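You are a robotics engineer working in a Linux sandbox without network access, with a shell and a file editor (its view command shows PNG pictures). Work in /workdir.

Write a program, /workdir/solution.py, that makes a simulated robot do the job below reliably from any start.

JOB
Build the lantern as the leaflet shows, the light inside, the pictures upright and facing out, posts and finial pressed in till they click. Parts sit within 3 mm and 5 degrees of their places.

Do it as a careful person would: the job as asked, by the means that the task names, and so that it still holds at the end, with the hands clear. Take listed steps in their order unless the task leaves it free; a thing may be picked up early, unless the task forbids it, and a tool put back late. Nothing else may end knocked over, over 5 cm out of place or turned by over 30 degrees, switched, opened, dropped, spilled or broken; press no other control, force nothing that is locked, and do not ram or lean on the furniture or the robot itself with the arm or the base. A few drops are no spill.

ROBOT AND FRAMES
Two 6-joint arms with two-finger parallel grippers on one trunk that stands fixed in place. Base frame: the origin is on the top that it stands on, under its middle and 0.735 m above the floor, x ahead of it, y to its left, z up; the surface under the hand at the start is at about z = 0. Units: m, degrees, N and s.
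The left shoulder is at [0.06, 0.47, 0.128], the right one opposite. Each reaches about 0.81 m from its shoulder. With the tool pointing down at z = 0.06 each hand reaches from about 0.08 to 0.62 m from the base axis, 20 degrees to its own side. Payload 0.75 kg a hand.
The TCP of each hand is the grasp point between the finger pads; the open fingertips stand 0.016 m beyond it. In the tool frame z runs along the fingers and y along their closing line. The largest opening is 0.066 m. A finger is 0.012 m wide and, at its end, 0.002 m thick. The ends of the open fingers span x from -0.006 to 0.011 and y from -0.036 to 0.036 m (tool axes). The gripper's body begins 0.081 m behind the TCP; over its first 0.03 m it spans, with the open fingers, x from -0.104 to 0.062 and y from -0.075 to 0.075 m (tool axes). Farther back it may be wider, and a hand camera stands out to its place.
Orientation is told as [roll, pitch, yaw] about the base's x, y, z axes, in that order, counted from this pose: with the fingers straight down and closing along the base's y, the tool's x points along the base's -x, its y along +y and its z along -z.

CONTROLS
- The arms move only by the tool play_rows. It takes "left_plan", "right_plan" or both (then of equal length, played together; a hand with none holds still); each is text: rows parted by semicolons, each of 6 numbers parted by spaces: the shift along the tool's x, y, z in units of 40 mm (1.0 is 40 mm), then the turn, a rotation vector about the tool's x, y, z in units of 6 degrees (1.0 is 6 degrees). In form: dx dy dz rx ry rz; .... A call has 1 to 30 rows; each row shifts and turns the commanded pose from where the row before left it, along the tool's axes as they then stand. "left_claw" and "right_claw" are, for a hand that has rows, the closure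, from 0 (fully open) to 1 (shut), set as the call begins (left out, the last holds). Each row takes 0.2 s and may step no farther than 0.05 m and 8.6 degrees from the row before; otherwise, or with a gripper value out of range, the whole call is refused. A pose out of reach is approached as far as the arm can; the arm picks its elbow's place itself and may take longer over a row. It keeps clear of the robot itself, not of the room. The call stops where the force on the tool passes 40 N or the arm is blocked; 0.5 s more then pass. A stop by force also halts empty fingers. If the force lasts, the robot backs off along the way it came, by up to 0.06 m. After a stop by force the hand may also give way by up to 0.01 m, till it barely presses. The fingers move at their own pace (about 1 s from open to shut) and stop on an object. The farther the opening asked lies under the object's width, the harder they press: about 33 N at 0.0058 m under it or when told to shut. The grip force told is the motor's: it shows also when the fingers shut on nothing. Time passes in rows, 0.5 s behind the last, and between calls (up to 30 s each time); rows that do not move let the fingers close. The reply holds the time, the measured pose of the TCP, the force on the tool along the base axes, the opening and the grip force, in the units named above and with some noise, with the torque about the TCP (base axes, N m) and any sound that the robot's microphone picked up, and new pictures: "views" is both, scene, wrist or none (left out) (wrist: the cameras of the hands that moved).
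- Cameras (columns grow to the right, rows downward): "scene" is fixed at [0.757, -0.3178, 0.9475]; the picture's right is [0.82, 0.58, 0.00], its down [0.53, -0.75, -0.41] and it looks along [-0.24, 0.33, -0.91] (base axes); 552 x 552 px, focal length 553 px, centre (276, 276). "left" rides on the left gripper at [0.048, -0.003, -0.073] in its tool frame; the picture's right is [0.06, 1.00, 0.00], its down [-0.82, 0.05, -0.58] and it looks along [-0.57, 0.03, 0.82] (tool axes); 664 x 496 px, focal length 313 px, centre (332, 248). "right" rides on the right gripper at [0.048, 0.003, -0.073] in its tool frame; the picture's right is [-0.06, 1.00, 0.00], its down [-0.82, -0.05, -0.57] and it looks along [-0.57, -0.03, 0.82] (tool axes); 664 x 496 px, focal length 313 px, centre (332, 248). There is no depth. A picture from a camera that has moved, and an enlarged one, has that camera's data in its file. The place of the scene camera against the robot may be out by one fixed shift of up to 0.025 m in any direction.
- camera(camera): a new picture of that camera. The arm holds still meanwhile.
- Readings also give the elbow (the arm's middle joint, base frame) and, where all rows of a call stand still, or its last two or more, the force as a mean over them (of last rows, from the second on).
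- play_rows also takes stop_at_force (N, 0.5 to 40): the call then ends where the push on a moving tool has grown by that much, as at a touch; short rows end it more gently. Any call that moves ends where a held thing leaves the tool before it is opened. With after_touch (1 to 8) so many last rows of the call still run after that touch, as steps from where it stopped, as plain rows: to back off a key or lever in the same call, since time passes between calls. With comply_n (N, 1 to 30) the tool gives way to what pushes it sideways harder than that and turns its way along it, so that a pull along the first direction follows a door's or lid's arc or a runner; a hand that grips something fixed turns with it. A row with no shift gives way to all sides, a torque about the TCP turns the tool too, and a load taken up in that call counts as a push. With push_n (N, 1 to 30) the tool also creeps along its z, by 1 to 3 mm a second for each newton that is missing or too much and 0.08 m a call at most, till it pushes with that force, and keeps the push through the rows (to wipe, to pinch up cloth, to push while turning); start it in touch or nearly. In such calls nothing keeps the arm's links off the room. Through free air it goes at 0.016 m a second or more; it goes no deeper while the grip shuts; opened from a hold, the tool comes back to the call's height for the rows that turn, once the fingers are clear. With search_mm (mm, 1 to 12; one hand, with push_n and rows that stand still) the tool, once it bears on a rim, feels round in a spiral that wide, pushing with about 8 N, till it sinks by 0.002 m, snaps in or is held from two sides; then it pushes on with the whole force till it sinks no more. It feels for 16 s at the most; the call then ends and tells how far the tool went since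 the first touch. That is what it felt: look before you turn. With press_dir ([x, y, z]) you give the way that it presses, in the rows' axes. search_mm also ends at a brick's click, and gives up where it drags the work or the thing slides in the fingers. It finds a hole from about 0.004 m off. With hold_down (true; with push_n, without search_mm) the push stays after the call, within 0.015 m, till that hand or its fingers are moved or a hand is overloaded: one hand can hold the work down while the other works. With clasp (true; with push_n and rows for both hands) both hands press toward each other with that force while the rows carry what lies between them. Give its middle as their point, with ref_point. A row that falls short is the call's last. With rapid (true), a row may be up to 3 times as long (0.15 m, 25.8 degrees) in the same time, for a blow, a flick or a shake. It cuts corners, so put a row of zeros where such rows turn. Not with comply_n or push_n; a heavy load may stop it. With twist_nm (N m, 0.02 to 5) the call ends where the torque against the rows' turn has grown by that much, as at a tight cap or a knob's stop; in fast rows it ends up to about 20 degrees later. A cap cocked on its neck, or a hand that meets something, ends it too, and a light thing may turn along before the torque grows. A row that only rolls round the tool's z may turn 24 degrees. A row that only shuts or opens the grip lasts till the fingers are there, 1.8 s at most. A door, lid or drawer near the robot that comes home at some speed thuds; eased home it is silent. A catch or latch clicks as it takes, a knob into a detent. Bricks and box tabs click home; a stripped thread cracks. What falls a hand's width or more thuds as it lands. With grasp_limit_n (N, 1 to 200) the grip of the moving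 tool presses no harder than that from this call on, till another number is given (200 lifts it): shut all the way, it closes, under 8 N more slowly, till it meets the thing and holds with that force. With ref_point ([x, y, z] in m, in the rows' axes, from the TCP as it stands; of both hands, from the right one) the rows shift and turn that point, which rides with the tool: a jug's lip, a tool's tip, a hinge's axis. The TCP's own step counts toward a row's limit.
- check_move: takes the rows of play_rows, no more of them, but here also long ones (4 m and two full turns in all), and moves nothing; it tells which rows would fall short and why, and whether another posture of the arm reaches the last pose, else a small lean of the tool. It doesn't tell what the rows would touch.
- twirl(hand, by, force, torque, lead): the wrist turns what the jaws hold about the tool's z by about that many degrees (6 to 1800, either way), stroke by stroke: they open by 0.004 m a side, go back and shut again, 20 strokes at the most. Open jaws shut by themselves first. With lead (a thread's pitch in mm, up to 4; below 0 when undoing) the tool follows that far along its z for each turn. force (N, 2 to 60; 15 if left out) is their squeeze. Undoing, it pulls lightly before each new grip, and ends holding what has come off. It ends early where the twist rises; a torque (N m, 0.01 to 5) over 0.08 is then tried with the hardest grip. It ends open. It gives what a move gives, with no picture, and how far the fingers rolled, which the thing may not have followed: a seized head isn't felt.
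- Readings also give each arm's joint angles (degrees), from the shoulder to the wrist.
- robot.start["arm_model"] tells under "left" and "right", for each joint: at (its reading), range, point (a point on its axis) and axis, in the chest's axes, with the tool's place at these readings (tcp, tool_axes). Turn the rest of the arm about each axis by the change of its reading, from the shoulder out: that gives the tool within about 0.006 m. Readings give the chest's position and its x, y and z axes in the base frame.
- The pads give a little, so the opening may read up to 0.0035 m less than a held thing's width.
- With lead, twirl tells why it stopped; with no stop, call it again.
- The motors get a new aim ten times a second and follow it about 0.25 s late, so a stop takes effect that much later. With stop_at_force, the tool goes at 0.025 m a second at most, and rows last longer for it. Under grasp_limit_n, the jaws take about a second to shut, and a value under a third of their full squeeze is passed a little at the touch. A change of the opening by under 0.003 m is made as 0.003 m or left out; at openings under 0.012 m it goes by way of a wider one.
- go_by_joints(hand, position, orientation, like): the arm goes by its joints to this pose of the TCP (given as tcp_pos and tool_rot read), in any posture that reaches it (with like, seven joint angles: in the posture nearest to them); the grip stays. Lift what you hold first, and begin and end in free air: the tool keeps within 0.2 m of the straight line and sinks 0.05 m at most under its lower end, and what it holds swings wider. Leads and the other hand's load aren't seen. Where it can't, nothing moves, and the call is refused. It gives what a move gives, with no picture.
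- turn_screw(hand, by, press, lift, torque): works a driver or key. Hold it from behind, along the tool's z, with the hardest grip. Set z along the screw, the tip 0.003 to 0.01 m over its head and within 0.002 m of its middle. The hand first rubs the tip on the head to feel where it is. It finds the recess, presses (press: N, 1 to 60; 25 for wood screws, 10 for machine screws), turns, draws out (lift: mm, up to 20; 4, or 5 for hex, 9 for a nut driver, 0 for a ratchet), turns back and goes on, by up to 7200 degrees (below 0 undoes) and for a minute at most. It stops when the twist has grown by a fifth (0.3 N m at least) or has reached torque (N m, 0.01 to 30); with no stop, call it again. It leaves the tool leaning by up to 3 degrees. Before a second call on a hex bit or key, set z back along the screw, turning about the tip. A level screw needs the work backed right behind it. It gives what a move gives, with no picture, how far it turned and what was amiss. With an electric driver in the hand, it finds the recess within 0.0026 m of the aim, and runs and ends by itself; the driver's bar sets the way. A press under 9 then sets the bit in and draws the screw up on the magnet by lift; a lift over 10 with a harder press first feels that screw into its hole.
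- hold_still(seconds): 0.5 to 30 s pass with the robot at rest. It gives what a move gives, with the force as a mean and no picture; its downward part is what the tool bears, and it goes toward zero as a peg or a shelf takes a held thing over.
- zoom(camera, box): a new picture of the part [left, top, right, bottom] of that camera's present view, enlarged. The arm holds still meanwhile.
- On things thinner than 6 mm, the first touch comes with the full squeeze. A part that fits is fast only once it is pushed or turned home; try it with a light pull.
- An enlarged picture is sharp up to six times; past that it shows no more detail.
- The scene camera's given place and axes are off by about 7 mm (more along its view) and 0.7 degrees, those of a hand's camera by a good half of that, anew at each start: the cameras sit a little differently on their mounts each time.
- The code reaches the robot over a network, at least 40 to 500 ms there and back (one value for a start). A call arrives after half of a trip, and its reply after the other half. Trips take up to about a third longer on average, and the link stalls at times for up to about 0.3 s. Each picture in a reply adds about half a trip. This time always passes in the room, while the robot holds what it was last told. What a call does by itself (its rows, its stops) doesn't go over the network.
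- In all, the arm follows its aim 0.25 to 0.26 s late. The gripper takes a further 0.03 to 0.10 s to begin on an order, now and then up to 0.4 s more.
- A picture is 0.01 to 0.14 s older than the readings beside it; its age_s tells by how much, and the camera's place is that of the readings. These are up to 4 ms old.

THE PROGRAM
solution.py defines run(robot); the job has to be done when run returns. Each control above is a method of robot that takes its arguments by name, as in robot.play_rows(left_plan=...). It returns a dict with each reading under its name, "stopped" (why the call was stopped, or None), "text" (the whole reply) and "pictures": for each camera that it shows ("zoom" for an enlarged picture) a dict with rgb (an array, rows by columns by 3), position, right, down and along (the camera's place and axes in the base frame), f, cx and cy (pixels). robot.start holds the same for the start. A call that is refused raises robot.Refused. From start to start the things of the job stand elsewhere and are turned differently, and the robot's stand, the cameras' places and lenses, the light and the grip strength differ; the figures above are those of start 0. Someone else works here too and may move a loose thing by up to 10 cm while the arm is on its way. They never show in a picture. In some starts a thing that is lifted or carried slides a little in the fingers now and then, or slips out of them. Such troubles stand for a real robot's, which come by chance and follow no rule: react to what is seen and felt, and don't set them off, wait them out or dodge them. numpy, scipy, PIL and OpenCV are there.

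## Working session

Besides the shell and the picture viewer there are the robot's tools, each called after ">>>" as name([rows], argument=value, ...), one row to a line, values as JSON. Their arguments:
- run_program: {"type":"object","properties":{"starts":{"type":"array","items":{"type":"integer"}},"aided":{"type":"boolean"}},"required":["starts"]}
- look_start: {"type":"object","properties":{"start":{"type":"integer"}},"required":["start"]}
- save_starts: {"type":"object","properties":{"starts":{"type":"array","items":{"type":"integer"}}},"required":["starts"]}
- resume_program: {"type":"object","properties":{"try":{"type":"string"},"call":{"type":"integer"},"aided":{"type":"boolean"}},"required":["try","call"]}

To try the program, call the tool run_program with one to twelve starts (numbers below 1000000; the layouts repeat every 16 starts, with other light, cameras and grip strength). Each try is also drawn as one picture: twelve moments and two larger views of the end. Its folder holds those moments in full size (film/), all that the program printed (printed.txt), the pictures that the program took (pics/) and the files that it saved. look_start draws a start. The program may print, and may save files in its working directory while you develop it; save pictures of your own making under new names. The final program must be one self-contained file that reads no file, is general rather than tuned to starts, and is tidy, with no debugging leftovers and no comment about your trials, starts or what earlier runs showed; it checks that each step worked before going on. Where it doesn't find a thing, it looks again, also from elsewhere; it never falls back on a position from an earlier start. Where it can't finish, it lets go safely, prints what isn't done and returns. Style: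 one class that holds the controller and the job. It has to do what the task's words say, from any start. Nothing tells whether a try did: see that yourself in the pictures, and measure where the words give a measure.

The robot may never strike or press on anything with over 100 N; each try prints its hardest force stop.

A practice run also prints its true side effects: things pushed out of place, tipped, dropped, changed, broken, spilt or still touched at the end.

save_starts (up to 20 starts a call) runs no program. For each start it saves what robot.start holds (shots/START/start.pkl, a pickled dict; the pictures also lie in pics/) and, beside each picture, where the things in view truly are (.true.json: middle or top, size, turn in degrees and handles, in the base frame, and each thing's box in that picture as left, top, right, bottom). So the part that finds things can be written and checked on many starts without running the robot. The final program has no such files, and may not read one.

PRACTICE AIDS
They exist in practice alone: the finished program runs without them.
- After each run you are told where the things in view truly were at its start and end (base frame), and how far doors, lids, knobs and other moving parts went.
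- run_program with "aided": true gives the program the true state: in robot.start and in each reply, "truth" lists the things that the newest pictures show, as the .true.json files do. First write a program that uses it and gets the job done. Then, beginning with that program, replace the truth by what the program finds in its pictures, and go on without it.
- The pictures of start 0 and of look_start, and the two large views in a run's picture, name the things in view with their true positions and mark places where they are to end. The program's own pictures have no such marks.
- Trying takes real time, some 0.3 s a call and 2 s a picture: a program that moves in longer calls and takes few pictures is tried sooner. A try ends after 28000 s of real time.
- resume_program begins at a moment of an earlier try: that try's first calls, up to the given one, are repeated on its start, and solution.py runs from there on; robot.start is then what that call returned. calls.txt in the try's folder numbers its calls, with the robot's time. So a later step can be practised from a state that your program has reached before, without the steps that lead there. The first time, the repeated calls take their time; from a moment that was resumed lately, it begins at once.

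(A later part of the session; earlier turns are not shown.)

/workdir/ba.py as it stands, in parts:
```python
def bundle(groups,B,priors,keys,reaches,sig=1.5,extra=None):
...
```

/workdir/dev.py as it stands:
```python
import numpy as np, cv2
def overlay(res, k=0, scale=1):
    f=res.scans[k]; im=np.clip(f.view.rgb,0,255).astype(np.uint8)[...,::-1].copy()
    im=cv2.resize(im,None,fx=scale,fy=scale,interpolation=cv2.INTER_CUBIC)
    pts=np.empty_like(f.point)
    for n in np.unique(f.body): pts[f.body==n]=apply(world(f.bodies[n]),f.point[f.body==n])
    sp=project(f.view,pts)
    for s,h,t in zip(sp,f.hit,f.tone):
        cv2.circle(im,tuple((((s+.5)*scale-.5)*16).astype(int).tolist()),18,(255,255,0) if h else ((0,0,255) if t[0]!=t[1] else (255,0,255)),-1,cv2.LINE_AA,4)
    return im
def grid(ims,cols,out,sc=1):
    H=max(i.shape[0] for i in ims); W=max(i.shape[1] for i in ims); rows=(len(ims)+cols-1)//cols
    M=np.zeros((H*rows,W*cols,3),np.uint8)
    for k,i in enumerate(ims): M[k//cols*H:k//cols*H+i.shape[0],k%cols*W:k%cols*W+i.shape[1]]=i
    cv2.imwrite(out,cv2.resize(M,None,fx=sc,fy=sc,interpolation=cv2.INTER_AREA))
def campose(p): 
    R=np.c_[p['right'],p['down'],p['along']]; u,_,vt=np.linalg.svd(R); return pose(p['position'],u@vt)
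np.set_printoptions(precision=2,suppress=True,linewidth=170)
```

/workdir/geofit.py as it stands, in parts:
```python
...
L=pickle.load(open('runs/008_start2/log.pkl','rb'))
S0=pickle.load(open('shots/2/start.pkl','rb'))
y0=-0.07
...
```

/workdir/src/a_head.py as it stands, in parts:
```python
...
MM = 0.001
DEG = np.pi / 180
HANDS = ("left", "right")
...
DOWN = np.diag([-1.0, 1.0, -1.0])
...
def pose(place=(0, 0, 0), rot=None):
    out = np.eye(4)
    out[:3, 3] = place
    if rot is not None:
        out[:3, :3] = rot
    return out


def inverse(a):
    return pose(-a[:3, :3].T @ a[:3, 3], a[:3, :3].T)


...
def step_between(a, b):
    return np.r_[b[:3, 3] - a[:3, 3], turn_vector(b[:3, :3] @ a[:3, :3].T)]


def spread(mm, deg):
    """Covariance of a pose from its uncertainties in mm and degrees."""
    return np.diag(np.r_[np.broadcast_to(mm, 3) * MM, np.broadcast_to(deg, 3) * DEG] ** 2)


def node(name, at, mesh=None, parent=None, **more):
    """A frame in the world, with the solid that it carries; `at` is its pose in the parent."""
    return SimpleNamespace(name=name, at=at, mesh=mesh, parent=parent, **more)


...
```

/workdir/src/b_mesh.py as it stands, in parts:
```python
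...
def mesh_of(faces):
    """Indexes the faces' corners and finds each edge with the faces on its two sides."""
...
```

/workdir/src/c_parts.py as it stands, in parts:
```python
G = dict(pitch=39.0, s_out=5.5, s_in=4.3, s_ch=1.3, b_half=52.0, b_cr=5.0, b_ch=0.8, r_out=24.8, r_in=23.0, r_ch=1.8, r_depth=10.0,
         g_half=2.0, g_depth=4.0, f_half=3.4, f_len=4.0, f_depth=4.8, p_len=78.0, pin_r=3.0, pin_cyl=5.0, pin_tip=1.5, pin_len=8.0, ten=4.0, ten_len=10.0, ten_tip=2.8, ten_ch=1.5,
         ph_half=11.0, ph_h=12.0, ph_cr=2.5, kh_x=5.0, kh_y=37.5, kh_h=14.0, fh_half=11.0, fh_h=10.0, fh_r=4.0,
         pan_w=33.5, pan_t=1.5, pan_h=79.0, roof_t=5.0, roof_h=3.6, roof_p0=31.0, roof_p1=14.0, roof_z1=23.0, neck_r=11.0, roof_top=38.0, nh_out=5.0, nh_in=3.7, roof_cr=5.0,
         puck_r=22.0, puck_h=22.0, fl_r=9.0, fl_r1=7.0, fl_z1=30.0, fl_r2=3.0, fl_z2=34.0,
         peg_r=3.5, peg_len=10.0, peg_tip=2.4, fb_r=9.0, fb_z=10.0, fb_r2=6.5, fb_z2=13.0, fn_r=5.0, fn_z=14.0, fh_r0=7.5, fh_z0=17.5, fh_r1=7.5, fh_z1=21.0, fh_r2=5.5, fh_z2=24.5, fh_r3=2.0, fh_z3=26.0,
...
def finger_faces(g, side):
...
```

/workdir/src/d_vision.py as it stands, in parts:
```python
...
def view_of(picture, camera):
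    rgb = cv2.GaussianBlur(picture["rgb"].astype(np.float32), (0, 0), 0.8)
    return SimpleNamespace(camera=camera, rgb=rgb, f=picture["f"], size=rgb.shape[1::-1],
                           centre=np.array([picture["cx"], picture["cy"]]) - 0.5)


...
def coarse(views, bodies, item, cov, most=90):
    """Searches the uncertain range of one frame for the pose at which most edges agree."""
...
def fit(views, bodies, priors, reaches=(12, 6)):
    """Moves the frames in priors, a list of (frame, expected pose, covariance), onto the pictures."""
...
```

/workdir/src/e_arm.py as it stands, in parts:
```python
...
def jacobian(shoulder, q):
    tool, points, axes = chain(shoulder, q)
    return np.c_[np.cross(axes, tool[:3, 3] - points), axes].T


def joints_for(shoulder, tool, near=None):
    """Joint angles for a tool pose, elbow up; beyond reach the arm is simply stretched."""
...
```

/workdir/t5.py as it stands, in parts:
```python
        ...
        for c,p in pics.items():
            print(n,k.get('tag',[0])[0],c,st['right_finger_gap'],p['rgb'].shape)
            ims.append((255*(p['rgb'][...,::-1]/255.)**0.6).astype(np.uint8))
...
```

View /workdir/v/f.png

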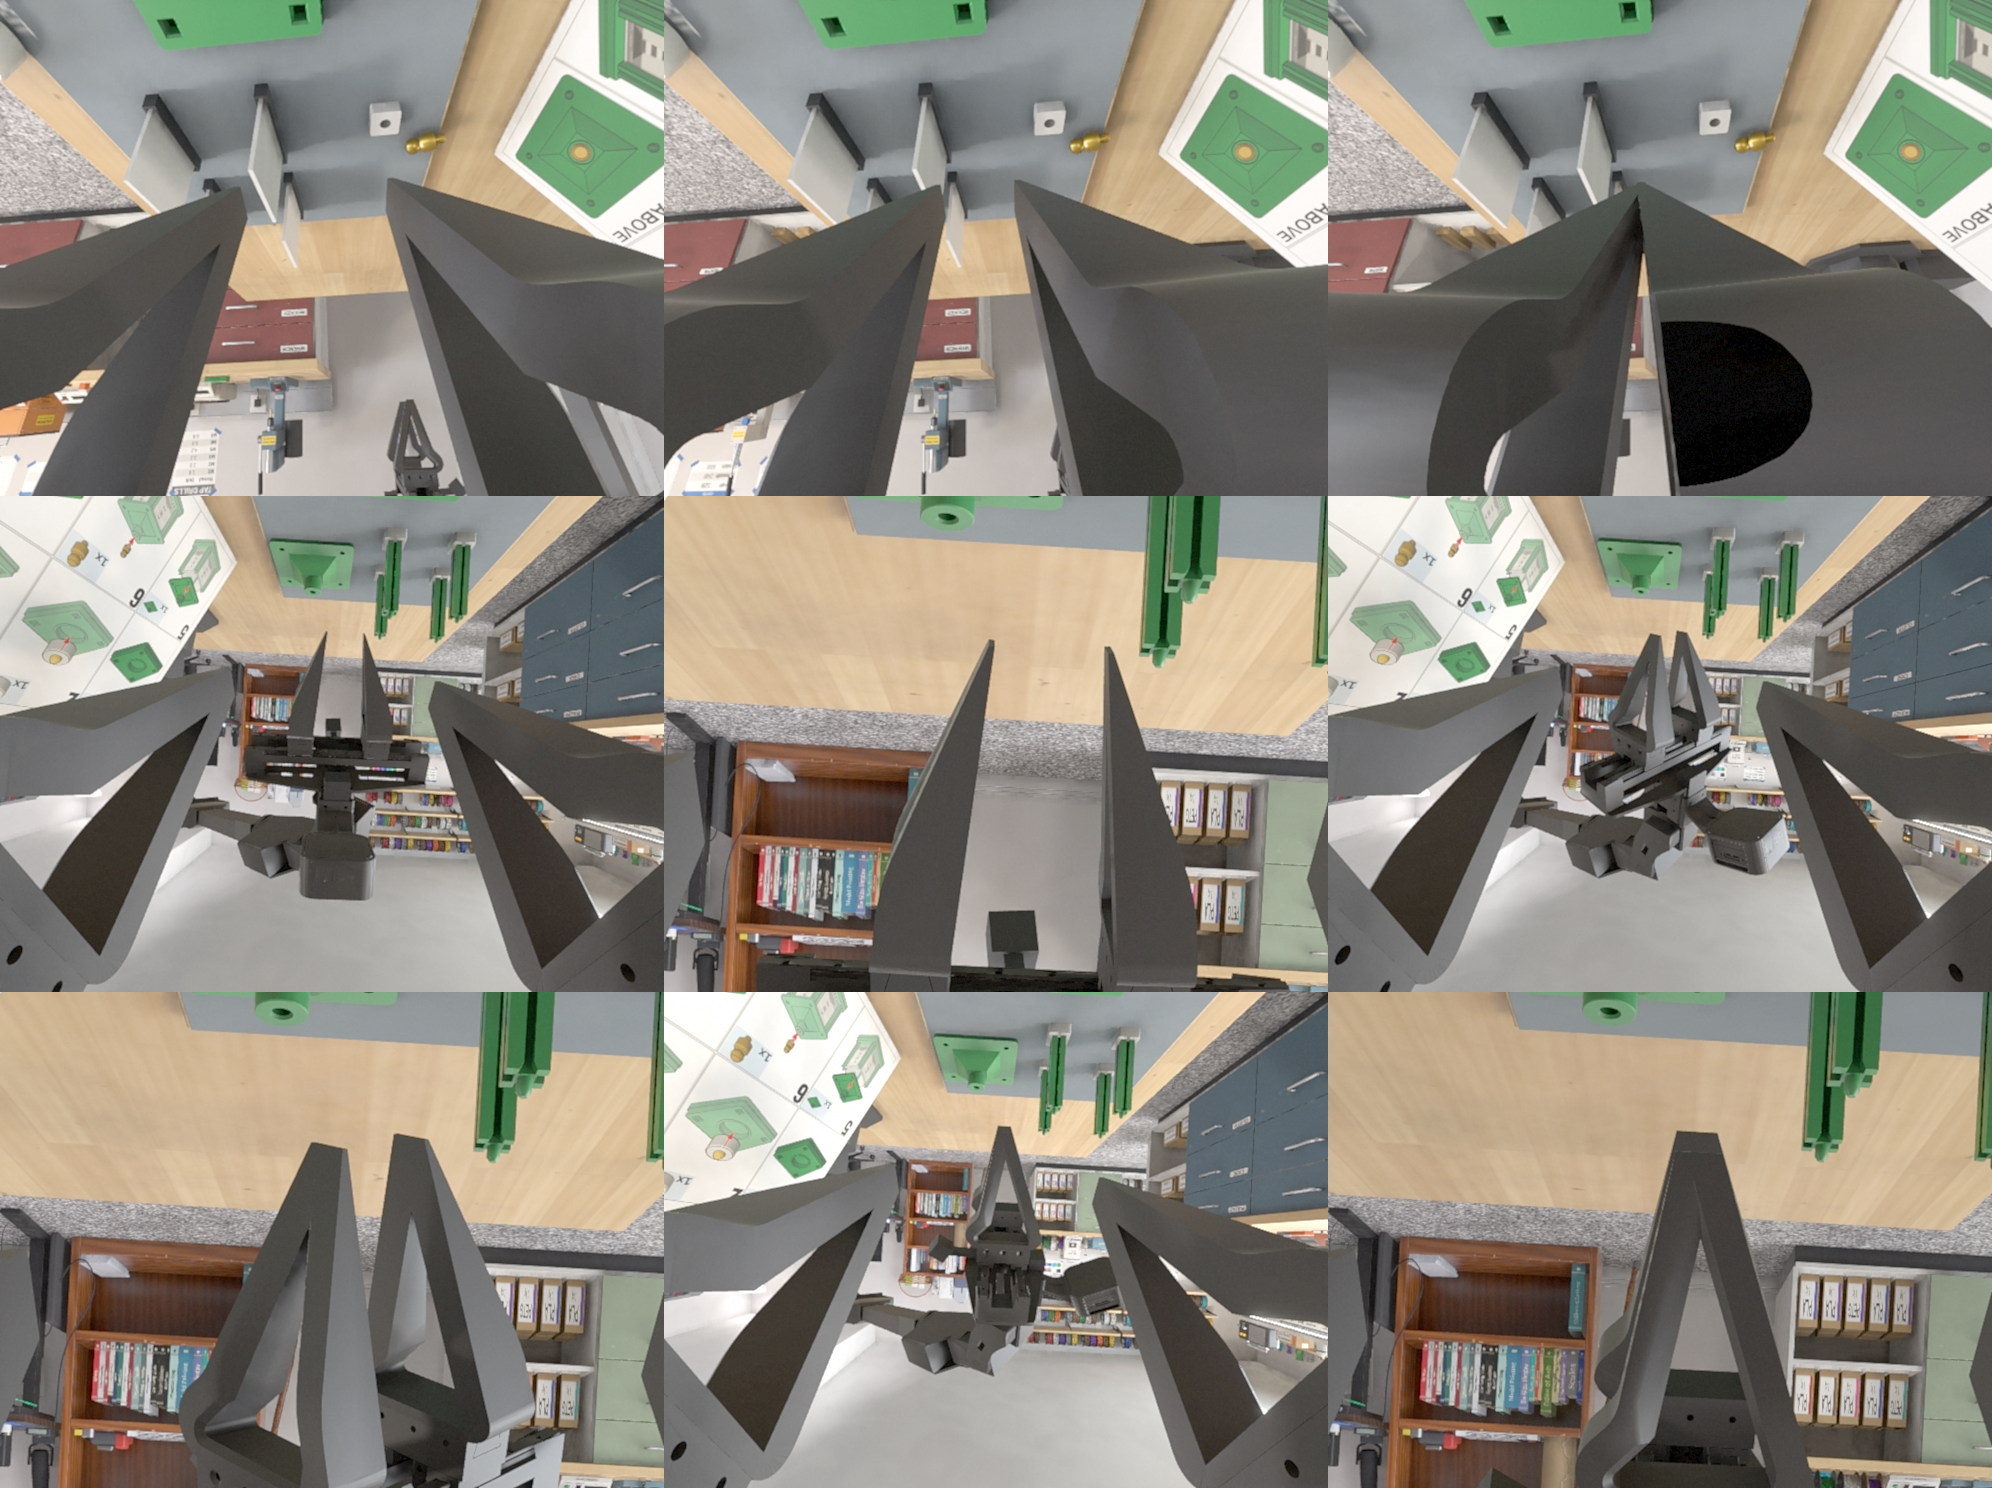

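```bash
cd /workdir && cat > t6.py <<'E'
import pickle,sys,time,json
for f in ['src/a_head.py','src/b_mesh.py','src/c_parts.py','src/d_vision.py','src/e_arm.py','dev.py','ba.py']: exec(open(f).read())
def Tof(st,c): return pose(st[c+'_tcp_pos'],Rotation.from_euler('xyz',st[c+'_tool_rot'],degrees=True).as_matrix()@DOWN)
L=pickle.load(open('runs/010_start2/log.pkl','rb'))
for n,k,st,cmd,pics in L[-16:]:
    for c,p in (pics or {}).items():
        if c!='zoom': print(c,p['f'],p['cx'],p['cy'],(inverse(Tof(st,c))@campose(p))[:3,3]/MM,st[c+'_finger_gap'],(inverse(Tof(st,c))@campose(p))[:3,2])
for s in range(16):
    S=pickle.load(open('shots/%d/start.pkl'%s,'rb'))
    print(s,[(round(S['pictures'][c]['f']),((inverse(Tof(S,c))@campose(S['pictures'][c]))[:3,3]/MM).round(1).tolist(),(inverse(Tof(S,c))@campose(S['pictures'][c]))[:3,2].round(2).tolist(),S['pictures'][c]['rgb'].shape[:2]) for c in HANDS])
E
python3 t6.py
```

```text
right 313.0 332.0 248.0 [ 48.16   3.15 -72.07] 0.0661 [-0.57 -0.03  0.82]
right 313.0 332.0 248.0 [ 48.38   2.82 -71.85] 0.04 [-0.57 -0.04  0.82]
right 313.0 332.0 248.0 [ 48.42   2.72 -71.76] 0.02 [-0.57 -0.04  0.82]
right 313.0 332.0 248.0 [ 48.53   2.97 -71.64] 0.0 [-0.57 -0.03  0.82]
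left 313.0 332.0 248.0 [ 47.95  -2.7  -74.28] 0.0661 [-0.57  0.03  0.82]
left 313.0 332.0 248.0 [ 48.    -2.7  -74.36] 0.0661 [-0.57  0.03  0.82]
left 313.0 332.0 248.0 [ 48.11  -2.62 -74.17] 0.0661 [-0.57  0.03  0.82]
0 [(313, [47.6, -1.7, -73.5], [-0.57, 0.03, 0.82], (496, 664)), (313, [47.6, 2.8, -72.2], [-0.57, -0.03, 0.82], (496, 664))]
1 [(313, [48.0, -1.8, -73.6], [-0.57, 0.03, 0.82], (496, 664)), (313, [48.0, 2.7, -71.5], [-0.57, -0.03, 0.82], (496, 664))]
2 [(313, [47.8, -1.9, -73.4], [-0.57, 0.03, 0.82], (496, 664)), (313, [47.7, 2.8, -71.7], [-0.57, -0.04, 0.82], (496, 664))]
3 [(313, [47.5, -2.3, -73.6], [-0.57, 0.03, 0.82], (496, 664)), (313, [47.9, 2.6, -72.2], [-0.57, -0.03, 0.82], (496, 664))]
4 [(313, [48.1, -1.5, -73.8], [-0.57, 0.03, 0.82], (496, 664)), (313, [47.7, 2.6, -71.6], [-0.57, -0.03, 0.82], (496, 664))]
5 [(313, [46.8, -1.8, -73.7], [-0.58, 0.03, 0.82], (496, 664)), (313, [47.9, 2.7, -71.9], [-0.57, -0.04, 0.82], (496, 664))]
6 [(313, [46.8, -1.9, -73.5], [-0.57, 0.03, 0.82], (496, 664)), (313, [48.1, 3.1, -71.4], [-0.57, -0.03, 0.82], (496, 664))]
7 [(313, [48.3, -3.0, -73.6], [-0.57, 0.04, 0.82], (496, 664)), (313, [47.7, 3.0, -71.8], [-0.57, -0.03, 0.82], (496, 664))]
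8 [(313, [48.7, -3.8, -73.7], [-0.57, 0.03, 0.82], (496, 664)), (313, [47.5, 2.8, -71.7], [-0.58, -0.03, 0.82], (496, 664))]
9 [(313, [48.0, -4.0, -73.5], [-0.57, 0.03, 0.82], (496, 664)), (313, [47.6, 2.6, -71.5], [-0.57, -0.04, 0.82], (496, 664))]
10 [(313, [47.2, -2.0, -73.3], [-0.57, 0.03, 0.82], (496, 664)), (313, [47.6, 2.5, -71.9], [-0.57, -0.03, 0.82], (496, 664))]
11 [(313, [47.3, -2.0, -73.6], [-0.57, 0.04, 0.82], (496, 664)), (313, [47.7, 2.8, -72.0], [-0.57, -0.03, 0.82], (496, 664))]
12 [(313, [47.7, -4.0, -73.5], [-0.57, 0.04, 0.82], (496, 664)), (313, [47.8, 3.0, -71.9], [-0.57, -0.03, 0.82], (496, 664))]
13 [(313, [48.0, -4.2, -73.6], [-0.57, 0.04, 0.82], (496, 664)), (313, [47.7, 3.0, -71.6], [-0.57, -0.03, 0.82], (496, 664))]
14 [(313, [47.9, -3.6, -73.4], [-0.57, 0.04, 0.82], (496, 664)), (313, [47.7, 3.0, -72.3], [-0.57, -0.03, 0.82], (496, 664))]
15 [(313, [48.9, -2.7, -73.6], [-0.57, 0.03, 0.82], (496, 664)), (313, [47.6, 2.8, -71.7], [-0.57, -0.03, 0.82], (496, 664))]
```

```bash
cd /workdir && cat > t6.py <<'E'
import pickle,sys,time,json
for f in ['src/a_head.py','src/b_mesh.py','src/c_parts.py','src/d_vision.py','src/e_arm.py','dev.py','ba.py']: exec(open(f).read())
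def Tof(st,c): return pose(st[c+'_tcp_pos'],Rotation.from_euler('xyz',st[c+'_tool_rot'],degrees=True).as_matrix()@DOWN)
L=pickle.load(open('runs/010_start2/log.pkl','rb'))
G.update(t_x0=-3,t_x1=7.5,t_z=16.5,t_in=0.,t_th=1.8,w_z=-10,w_x0=-13,w_x1=15,w_in=2.7,w_out=11)
makers=dict(fl=lambda g:finger_faces(g,1),fr=lambda g:finger_faces(g,-1))
def meshes(g): return {k:mesh_of(m(g)) for k,m in makers.items()}
M=meshes(G)
_es=edge_samples
def edge_samples(view,bodies,gap=7):
    s=_es(view,bodies,gap)
    if s is None: return s
    k=s.point[:,2]>(G['w_z']+0.5)*MM
    for a in ('body','edge','share','point','spot','normal','tone','weight','scale'): setattr(s,a,getattr(s,a)[k])
    return s
def fing(tool,gap): return [node('fl',pose((0,gap/2,0)),M['fl'],tool,tracked=True,masks=True),node('fr',pose((0,-gap/2,0)),M['fr'],tool,tracked=True,masks=True)]
def mountcov(at):
    c=spread([4,4,7],.4); R=np.kron(np.eye(2),at[:3,:3]); return R@c@R.T
groups=[];priors=[]
S2=pickle.load(open('shots/2/start.pkl','rb'))
def nominal(c): return inverse(Tof(S2,c))@campose(S2['pictures'][c])
tool={c:node('tool',np.eye(4)) for c in HANDS}
cam={c:node('cam',nominal(c),parent=tool[c]) for c in HANDS}
for n,k,st,cmd,pics in L[-16:]:
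    if pics and 'right' in pics: groups.append([None,[view_of(pics['right'],cam['right'])],fing(tool['right'],st['right_finger_gap']),'r'])
    if pics and 'left' in pics: groups.append([None,[view_of(pics['left'],cam['left'])],fing(tool['left'],st['left_finger_gap']),'l'])
    if pics and 'zoom' in pics:
        t=node('t',inverse(Tof(st,'left'))@Tof(st,'right')); F=fing(t,st['right_finger_gap']); v=view_of(pics['zoom'],cam['left'])
        groups.append([None,[v],F,t])
for c,g in (('right',groups[0]),('left',groups[4])):
    coarse(g[1],g[2],cam[c],mountcov(cam[c].at)); fit(g[1],g[2],[(cam[c],nominal(c),mountcov(cam[c].at))]); priors.append((cam[c],nominal(c),mountcov(nominal(c))))
for g in groups:
    if not isinstance(g[3],str):
        t=g[3]; m=t.at.copy(); coarse(g[1],g[2],t,spread(10,2),most=200); fit(g[1],g[2],[(t,m,spread(10,3))],(20,12,6)); priors.append((t,m,spread(10,3)))
n0=len(groups)
for s in range(16):
    S=pickle.load(open('shots/%d/start.pkl'%s,'rb'))
    for c in HANDS:
        t=node('tool',np.eye(4)); k=node('cam',nominal(c),parent=t); g=[None,[view_of(S['pictures'][c],k)],fing(t,S[c+'_finger_gap']),k]
        coarse(g[1],g[2],k,mountcov(k.at)); fit(g[1],g[2],[(k,nominal(c),mountcov(k.at))]); groups.append(g); priors.append((k,nominal(c),mountcov(nominal(c))))
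keys='t_x0 t_x1 t_z t_in t_th w_x0 w_x1 w_in w_out'.split()
for it in range(2): r=bundle(groups,[],priors,keys,(10,6,4),sig=3)
D=np.array([step_between(m,k.at) for k,m,_ in priors])
print(np.c_[D[:5,:3]/MM,D[:5,3:]/DEG]); R=nominal('left')[:3,:3]
print(np.c_[D[5:,:3]@R/MM,D[5:,3:]/DEG].mean(0),np.c_[D[5:,:3]@R/MM,D[5:,3:]/DEG].std(0))
grid([overlay(r,k) for k in (0,1,2,3,4,5,7,9,10,11,12,13)],4,'v/f.png',.75)
E
python3 t6.py
```

```text
t_x0=-0.75(0.74) t_x1=9.28(0.73) t_z=15.11(0.93) t_in=-0.13(0.07) t_th=0.88(0.16) w_x0=-10.24(0.92) w_x1=14.27(0.69) w_in=2.56(0.14) w_out=12.08(0.47)
t_x0=-0.35(0.73) t_x1=9.64(0.73) t_z=14.78(0.92) t_in=-0.12(0.07) t_th=1.10(0.14) w_x0=-9.58(0.92) w_x1=14.54(0.69) w_in=2.47(0.14) w_out=12.15(0.46)
[[ -4.29   4.2    7.4   -0.08  -0.19  -0.16]
 [ -2.34   2.61   3.07  -0.18   0.18   0.78]
 [-12.48  11.18  -5.44   0.3   -0.34   0.18]
 [-12.44  11.99  -4.14  -0.89  -1.63  -0.07]
 [-12.78  12.32   0.47  -1.88  -6.2    0.2 ]]
[-0.73  0.08 -0.66  0.06  0.   -0.15] [2.58 2.2  4.95 0.14 0.11 0.2 ]
```

View /workdir/v/f.png

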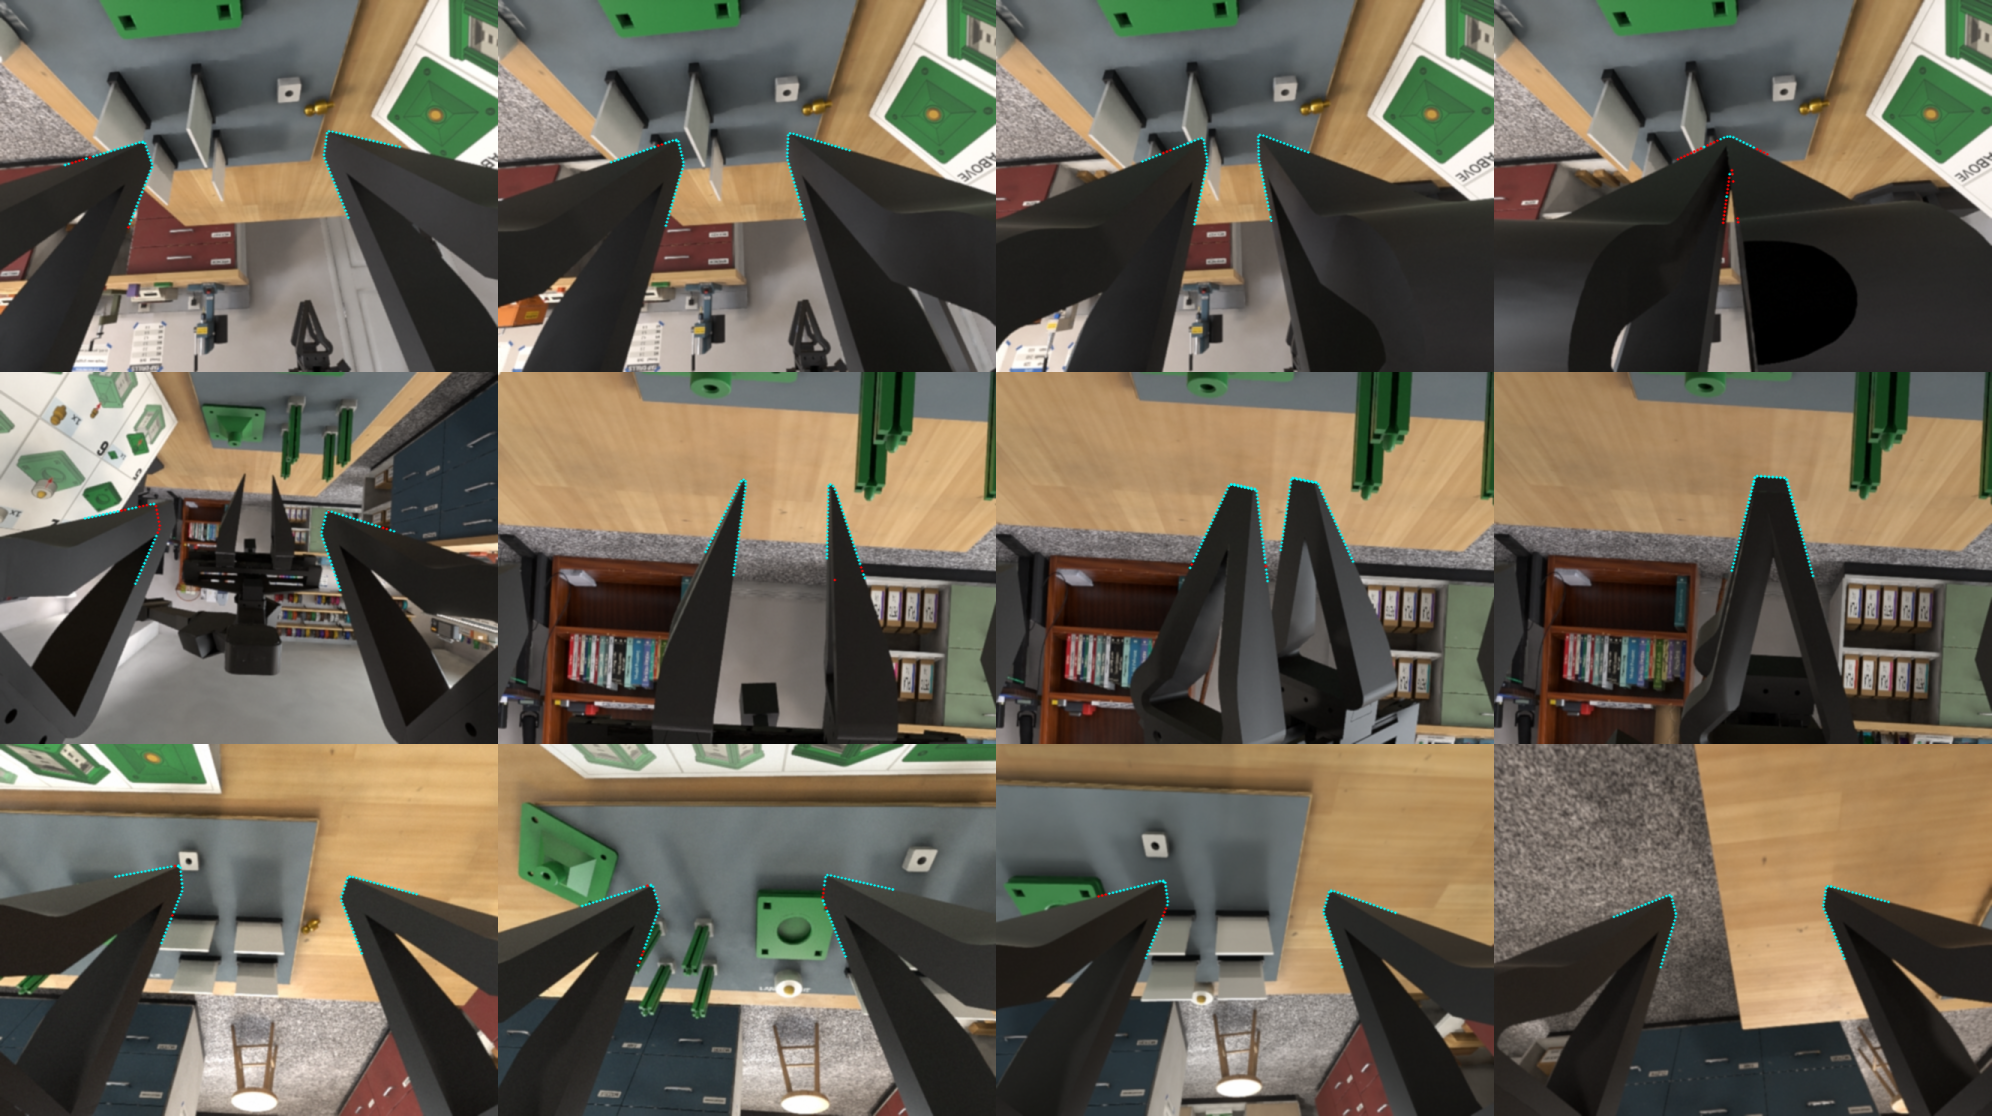

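```bash
cd /workdir
cat > t7.py <<'E'
import pickle
for f in ['src/a_head.py','src/e_arm.py','dev.py']: exec(open(f).read())
SH={'left':np.array([0.06,0.47,0.1281]),'right':np.array([0.06,-0.47,0.1281])}
def Tof(st,c): return pose(st[c+'_tcp_pos'],Rotation.from_euler('xyz',st[c+'_tool_rot'],degrees=True).as_matrix()@DOWN)
L=pickle.load(open('runs/010_start2/log.pkl','rb'))
acc={}
for n,k,st,cmd,pics in L:
    if 'tag' not in k: continue
    tag,h,q=k['tag']
    if h!='right' or tag in('','claw','obs'): continue
    qm=joints_for(SH[h],Tof(st,h)); tau=jacobian(SH[h],qm).T@np.r_[st[h+'_contact_force'],st[h+'_wrist_torque']]
    acc.setdefault(tuple(np.round(q/DEG).tolist()),[]).append(np.r_[(qm-q)/DEG,tau])
    if tag.startswith('edge'): print(tag,(qm-q)/DEG,tau,st[h+'_contact_force'],st[h+'_wrist_torque'])
for q,v in acc.items():
    v=np.array(v); print(q); print(np.array([np.polyfit(v[:,j],v[:,6+j],1) for j in range(6)]).T, [round(np.corrcoef(v[:,j],v[:,6+j])[0,1],2) for j in range(6)])
print(L[5][2]['text']); print(L[5][2].keys())
print(pickle.load(open('shots/2/start.pkl','rb'))['arm_model']['right'])
E
python3 t7.py
```

```text
edge1 [ 0.06  0.54  1.09 -1.34  0.17  0.28] [-1.52  1.28  4.09  0.1   2.65 -0.2 ] [-7.6, -11.2, -2.7] [-0.07, -0.1, 0.19]
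edge-1 [ 0.24  2.52 -0.69 -0.71  0.77  0.54] [ 1.09  0.15 -2.56  0.11 -2.15  0.21] [6.4, 9.0, -0.4] [0.16, 0.04, -0.15]
edge1 [-0.08  0.77  0.89 -1.12  0.18  0.05] [-1.4   0.89  3.74  0.08  2.54 -0.15] [-7.6, -10.8, -2.0] [-0.04, -0.12, 0.16]
edge-1 [ 0.38  2.47 -0.3  -1.03  0.67  0.94] [ 1.58 -0.17 -3.74  0.03 -2.85  0.18] [8.8, 12.6, 0.5] [0.02, 0.15, -0.2]
edge1 [-0.29  1.03 -0.56 -1.56  0.7  -0.1 ] [ 1.54  1.7   4.32 -0.56  3.55 -0.19] [-14.8, -9.9, -4.4] [-0.03, -0.19, 0.1]
edge-1 [ 0.12  2.63 -1.63 -1.37  1.    0.95] [-1.73 -0.71 -4.47  0.47 -4.31  0.17] [18.2, 12.7, 2.6] [0.04, 0.17, -0.09]
edge1 [-0.42  1.   -0.75 -1.56  0.94  0.05] [ 1.28  1.47  4.12 -0.59  3.47 -0.19] [-14.3, -10.0, -4.0] [-0.05, -0.18, 0.11]
edge-1 [ 0.07  2.41 -1.28 -1.28  1.23  0.67] [-0.92  0.31 -2.51  0.34 -2.76  0.16] [11.9, 8.8, 0.5] [0.06, 0.19, -0.07]
edge1 [-0.43  0.28  0.44 -1.41  0.23 -0.53] [-0.19  0.78  3.5  -0.2   2.02 -0.12] [-8.4, -6.5, -4.1] [-0.02, -0.12, 0.12]
edge-1 [ 0.29  1.54 -0.48 -1.16  0.6   0.36] [ 0.26 -0.04 -3.28  0.22 -2.31  0.12] [9.3, 7.5, 2.2] [0.01, 0.08, -0.12]
edge1 [-0.43  0.04  0.84 -1.31 -0.13 -0.72] [-0.01  0.7   3.6  -0.11  2.15 -0.17] [-9.0, -6.5, -3.9] [-0.01, -0.07, 0.17]
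edge-1 [ 0.25  1.34 -0.68 -1.17  0.64  0.53] [-0.09 -0.47 -3.48  0.08 -2.19  0.16] [9.4, 6.6, 3.4] [0.01, 0.12, -0.16]
(51.0, 25.0, 75.0, -26.0, 63.0, 59.0)
[[ 0.84 -0.8   4.2   0.72 -1.72  0.2 ]
 [ 0.05  1.72 -1.08  0.88  0.77 -0.03]] [np.float64(0.17), np.float64(-0.53), np.float64(0.75), np.float64(0.59), np.float64(-0.21), np.float64(0.5)]
(33.0, 36.0, 53.0, 30.0, 73.0, -61.0)
[[-2.62 -1.01 -1.47  0.62  3.43  0.15]
 [-0.54  2.03 -1.46  0.86 -3.6  -0.03]] [np.float64(-0.29), np.float64(-0.43), np.float64(-0.25), np.float64(0.38), np.float64(0.5), np.float64(0.4)]
(35.0, 6.0, 88.0, 0.0, 86.0, 35.0)
[[ 0.28 -0.63  5.26  0.56 -1.12  0.24]
 [ 0.05  0.96  0.57  0.73  0.45  0.02]] [np.float64(0.3), np.float64(-0.35), np.float64(0.79), np.float64(0.49), np.float64(-0.2), np.float64(0.89)]
time_s: 19.9
left_tcp_pos: [0.3498, 0.3496, 0.2461]
left_tool_rot: [-0.4, 0.3, -0.1]
left_contact_force: [4.3, -2.9, 0.1]
left_wrist_torque: [0.04, -0.06, 0.05]
left_finger_gap: 0.0661
left_finger_force: 0.1
left_joint angles: [22.2, -8.5, 0.0, 96.2, 0.5, 92.5, 22.1]
left_elbow: [0.074, 0.4641, 0.434]
right_tcp_pos: [0.4407, -0.0831, 0.1247]
right_tool_rot: [-1.5, -26.8, -0.5]
right_contact_force: [-7.3, -11.3, -1.7]
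right_wrist_torque: [-0.01, -0.13, 0.19]
right_finger_gap: 0.0661
right_finger_force: 0.0
right_joint angles: [53.5, 28.4, 0.0, 73.3, -24.6, 65.2, 62.1]
right_elbow: [0.176, -0.313, 0.364]
right joints allow a turn about the tool's z of: [110.0, -230.0]
chest position: [-0.0001, -0.0001, 0.1281]
chest axes: [[1.0, 0.0, 0.0], [0.0, 1.0, 0.0], [0.0, 0.0, 1.0]]
dict_keys(['stopped', 'text', 'time_s', 'left_tcp_pos', 'left_tool_rot', 'left_contact_force', 'left_wrist_torque', 'left_finger_gap', 'left_finger_force', 'left_joint angles', 'left_elbow', 'right_tcp_pos', 'right_tool_rot', 'right_contact_force', 'right_wrist_torque', 'right_finger_gap', 'right_finger_force', 'right_joint angles', 'right_elbow', 'chest position', 'chest axes', "left joints allow a turn about the tool's z of", "right joints allow a turn about the tool's z of"])
{'at': [-44.32, 1.76, 0.0, 90.5, -0.15, 89.34, -43.98], 'range': [[-175.0, 175.0], [-104.0, 70.0], [0.0, 0.0], [2.0, 178.0], [-175.0, 175.0], [-105.0, 126.0], [-175.0, 175.0]], 'point': [[0.06, -0.47, -0.048], [0.06, -0.47, 0.0], [0.06, -0.47, 0.0], [0.1092, -0.518, 0.2981], [0.2522, -0.6576, 0.2902], [0.3237, -0.7274, 0.2863], [0.3214, -0.7256, 0.1816]], 'axis': [[0.0, 0.0, 1.0], [0.6986, 0.7155, 0.0], [0.0, 0.0, 0.0], [0.6986, 0.7155, 0.0], [0.7149, -0.6981, -0.0393], [0.6985, 0.7156, -0.0026], [-0.0217, 0.0175, -0.9996]], 'slides': [False, False, False, False, False, False, False], 'tcp': [0.3194, -0.7239, 0.0866], 'tool_axes': [[-0.9998, 0.0063, 0.021], [0.0067, 0.9998, 0.0174], [-0.0209, 0.0175, -0.9996]]}
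```

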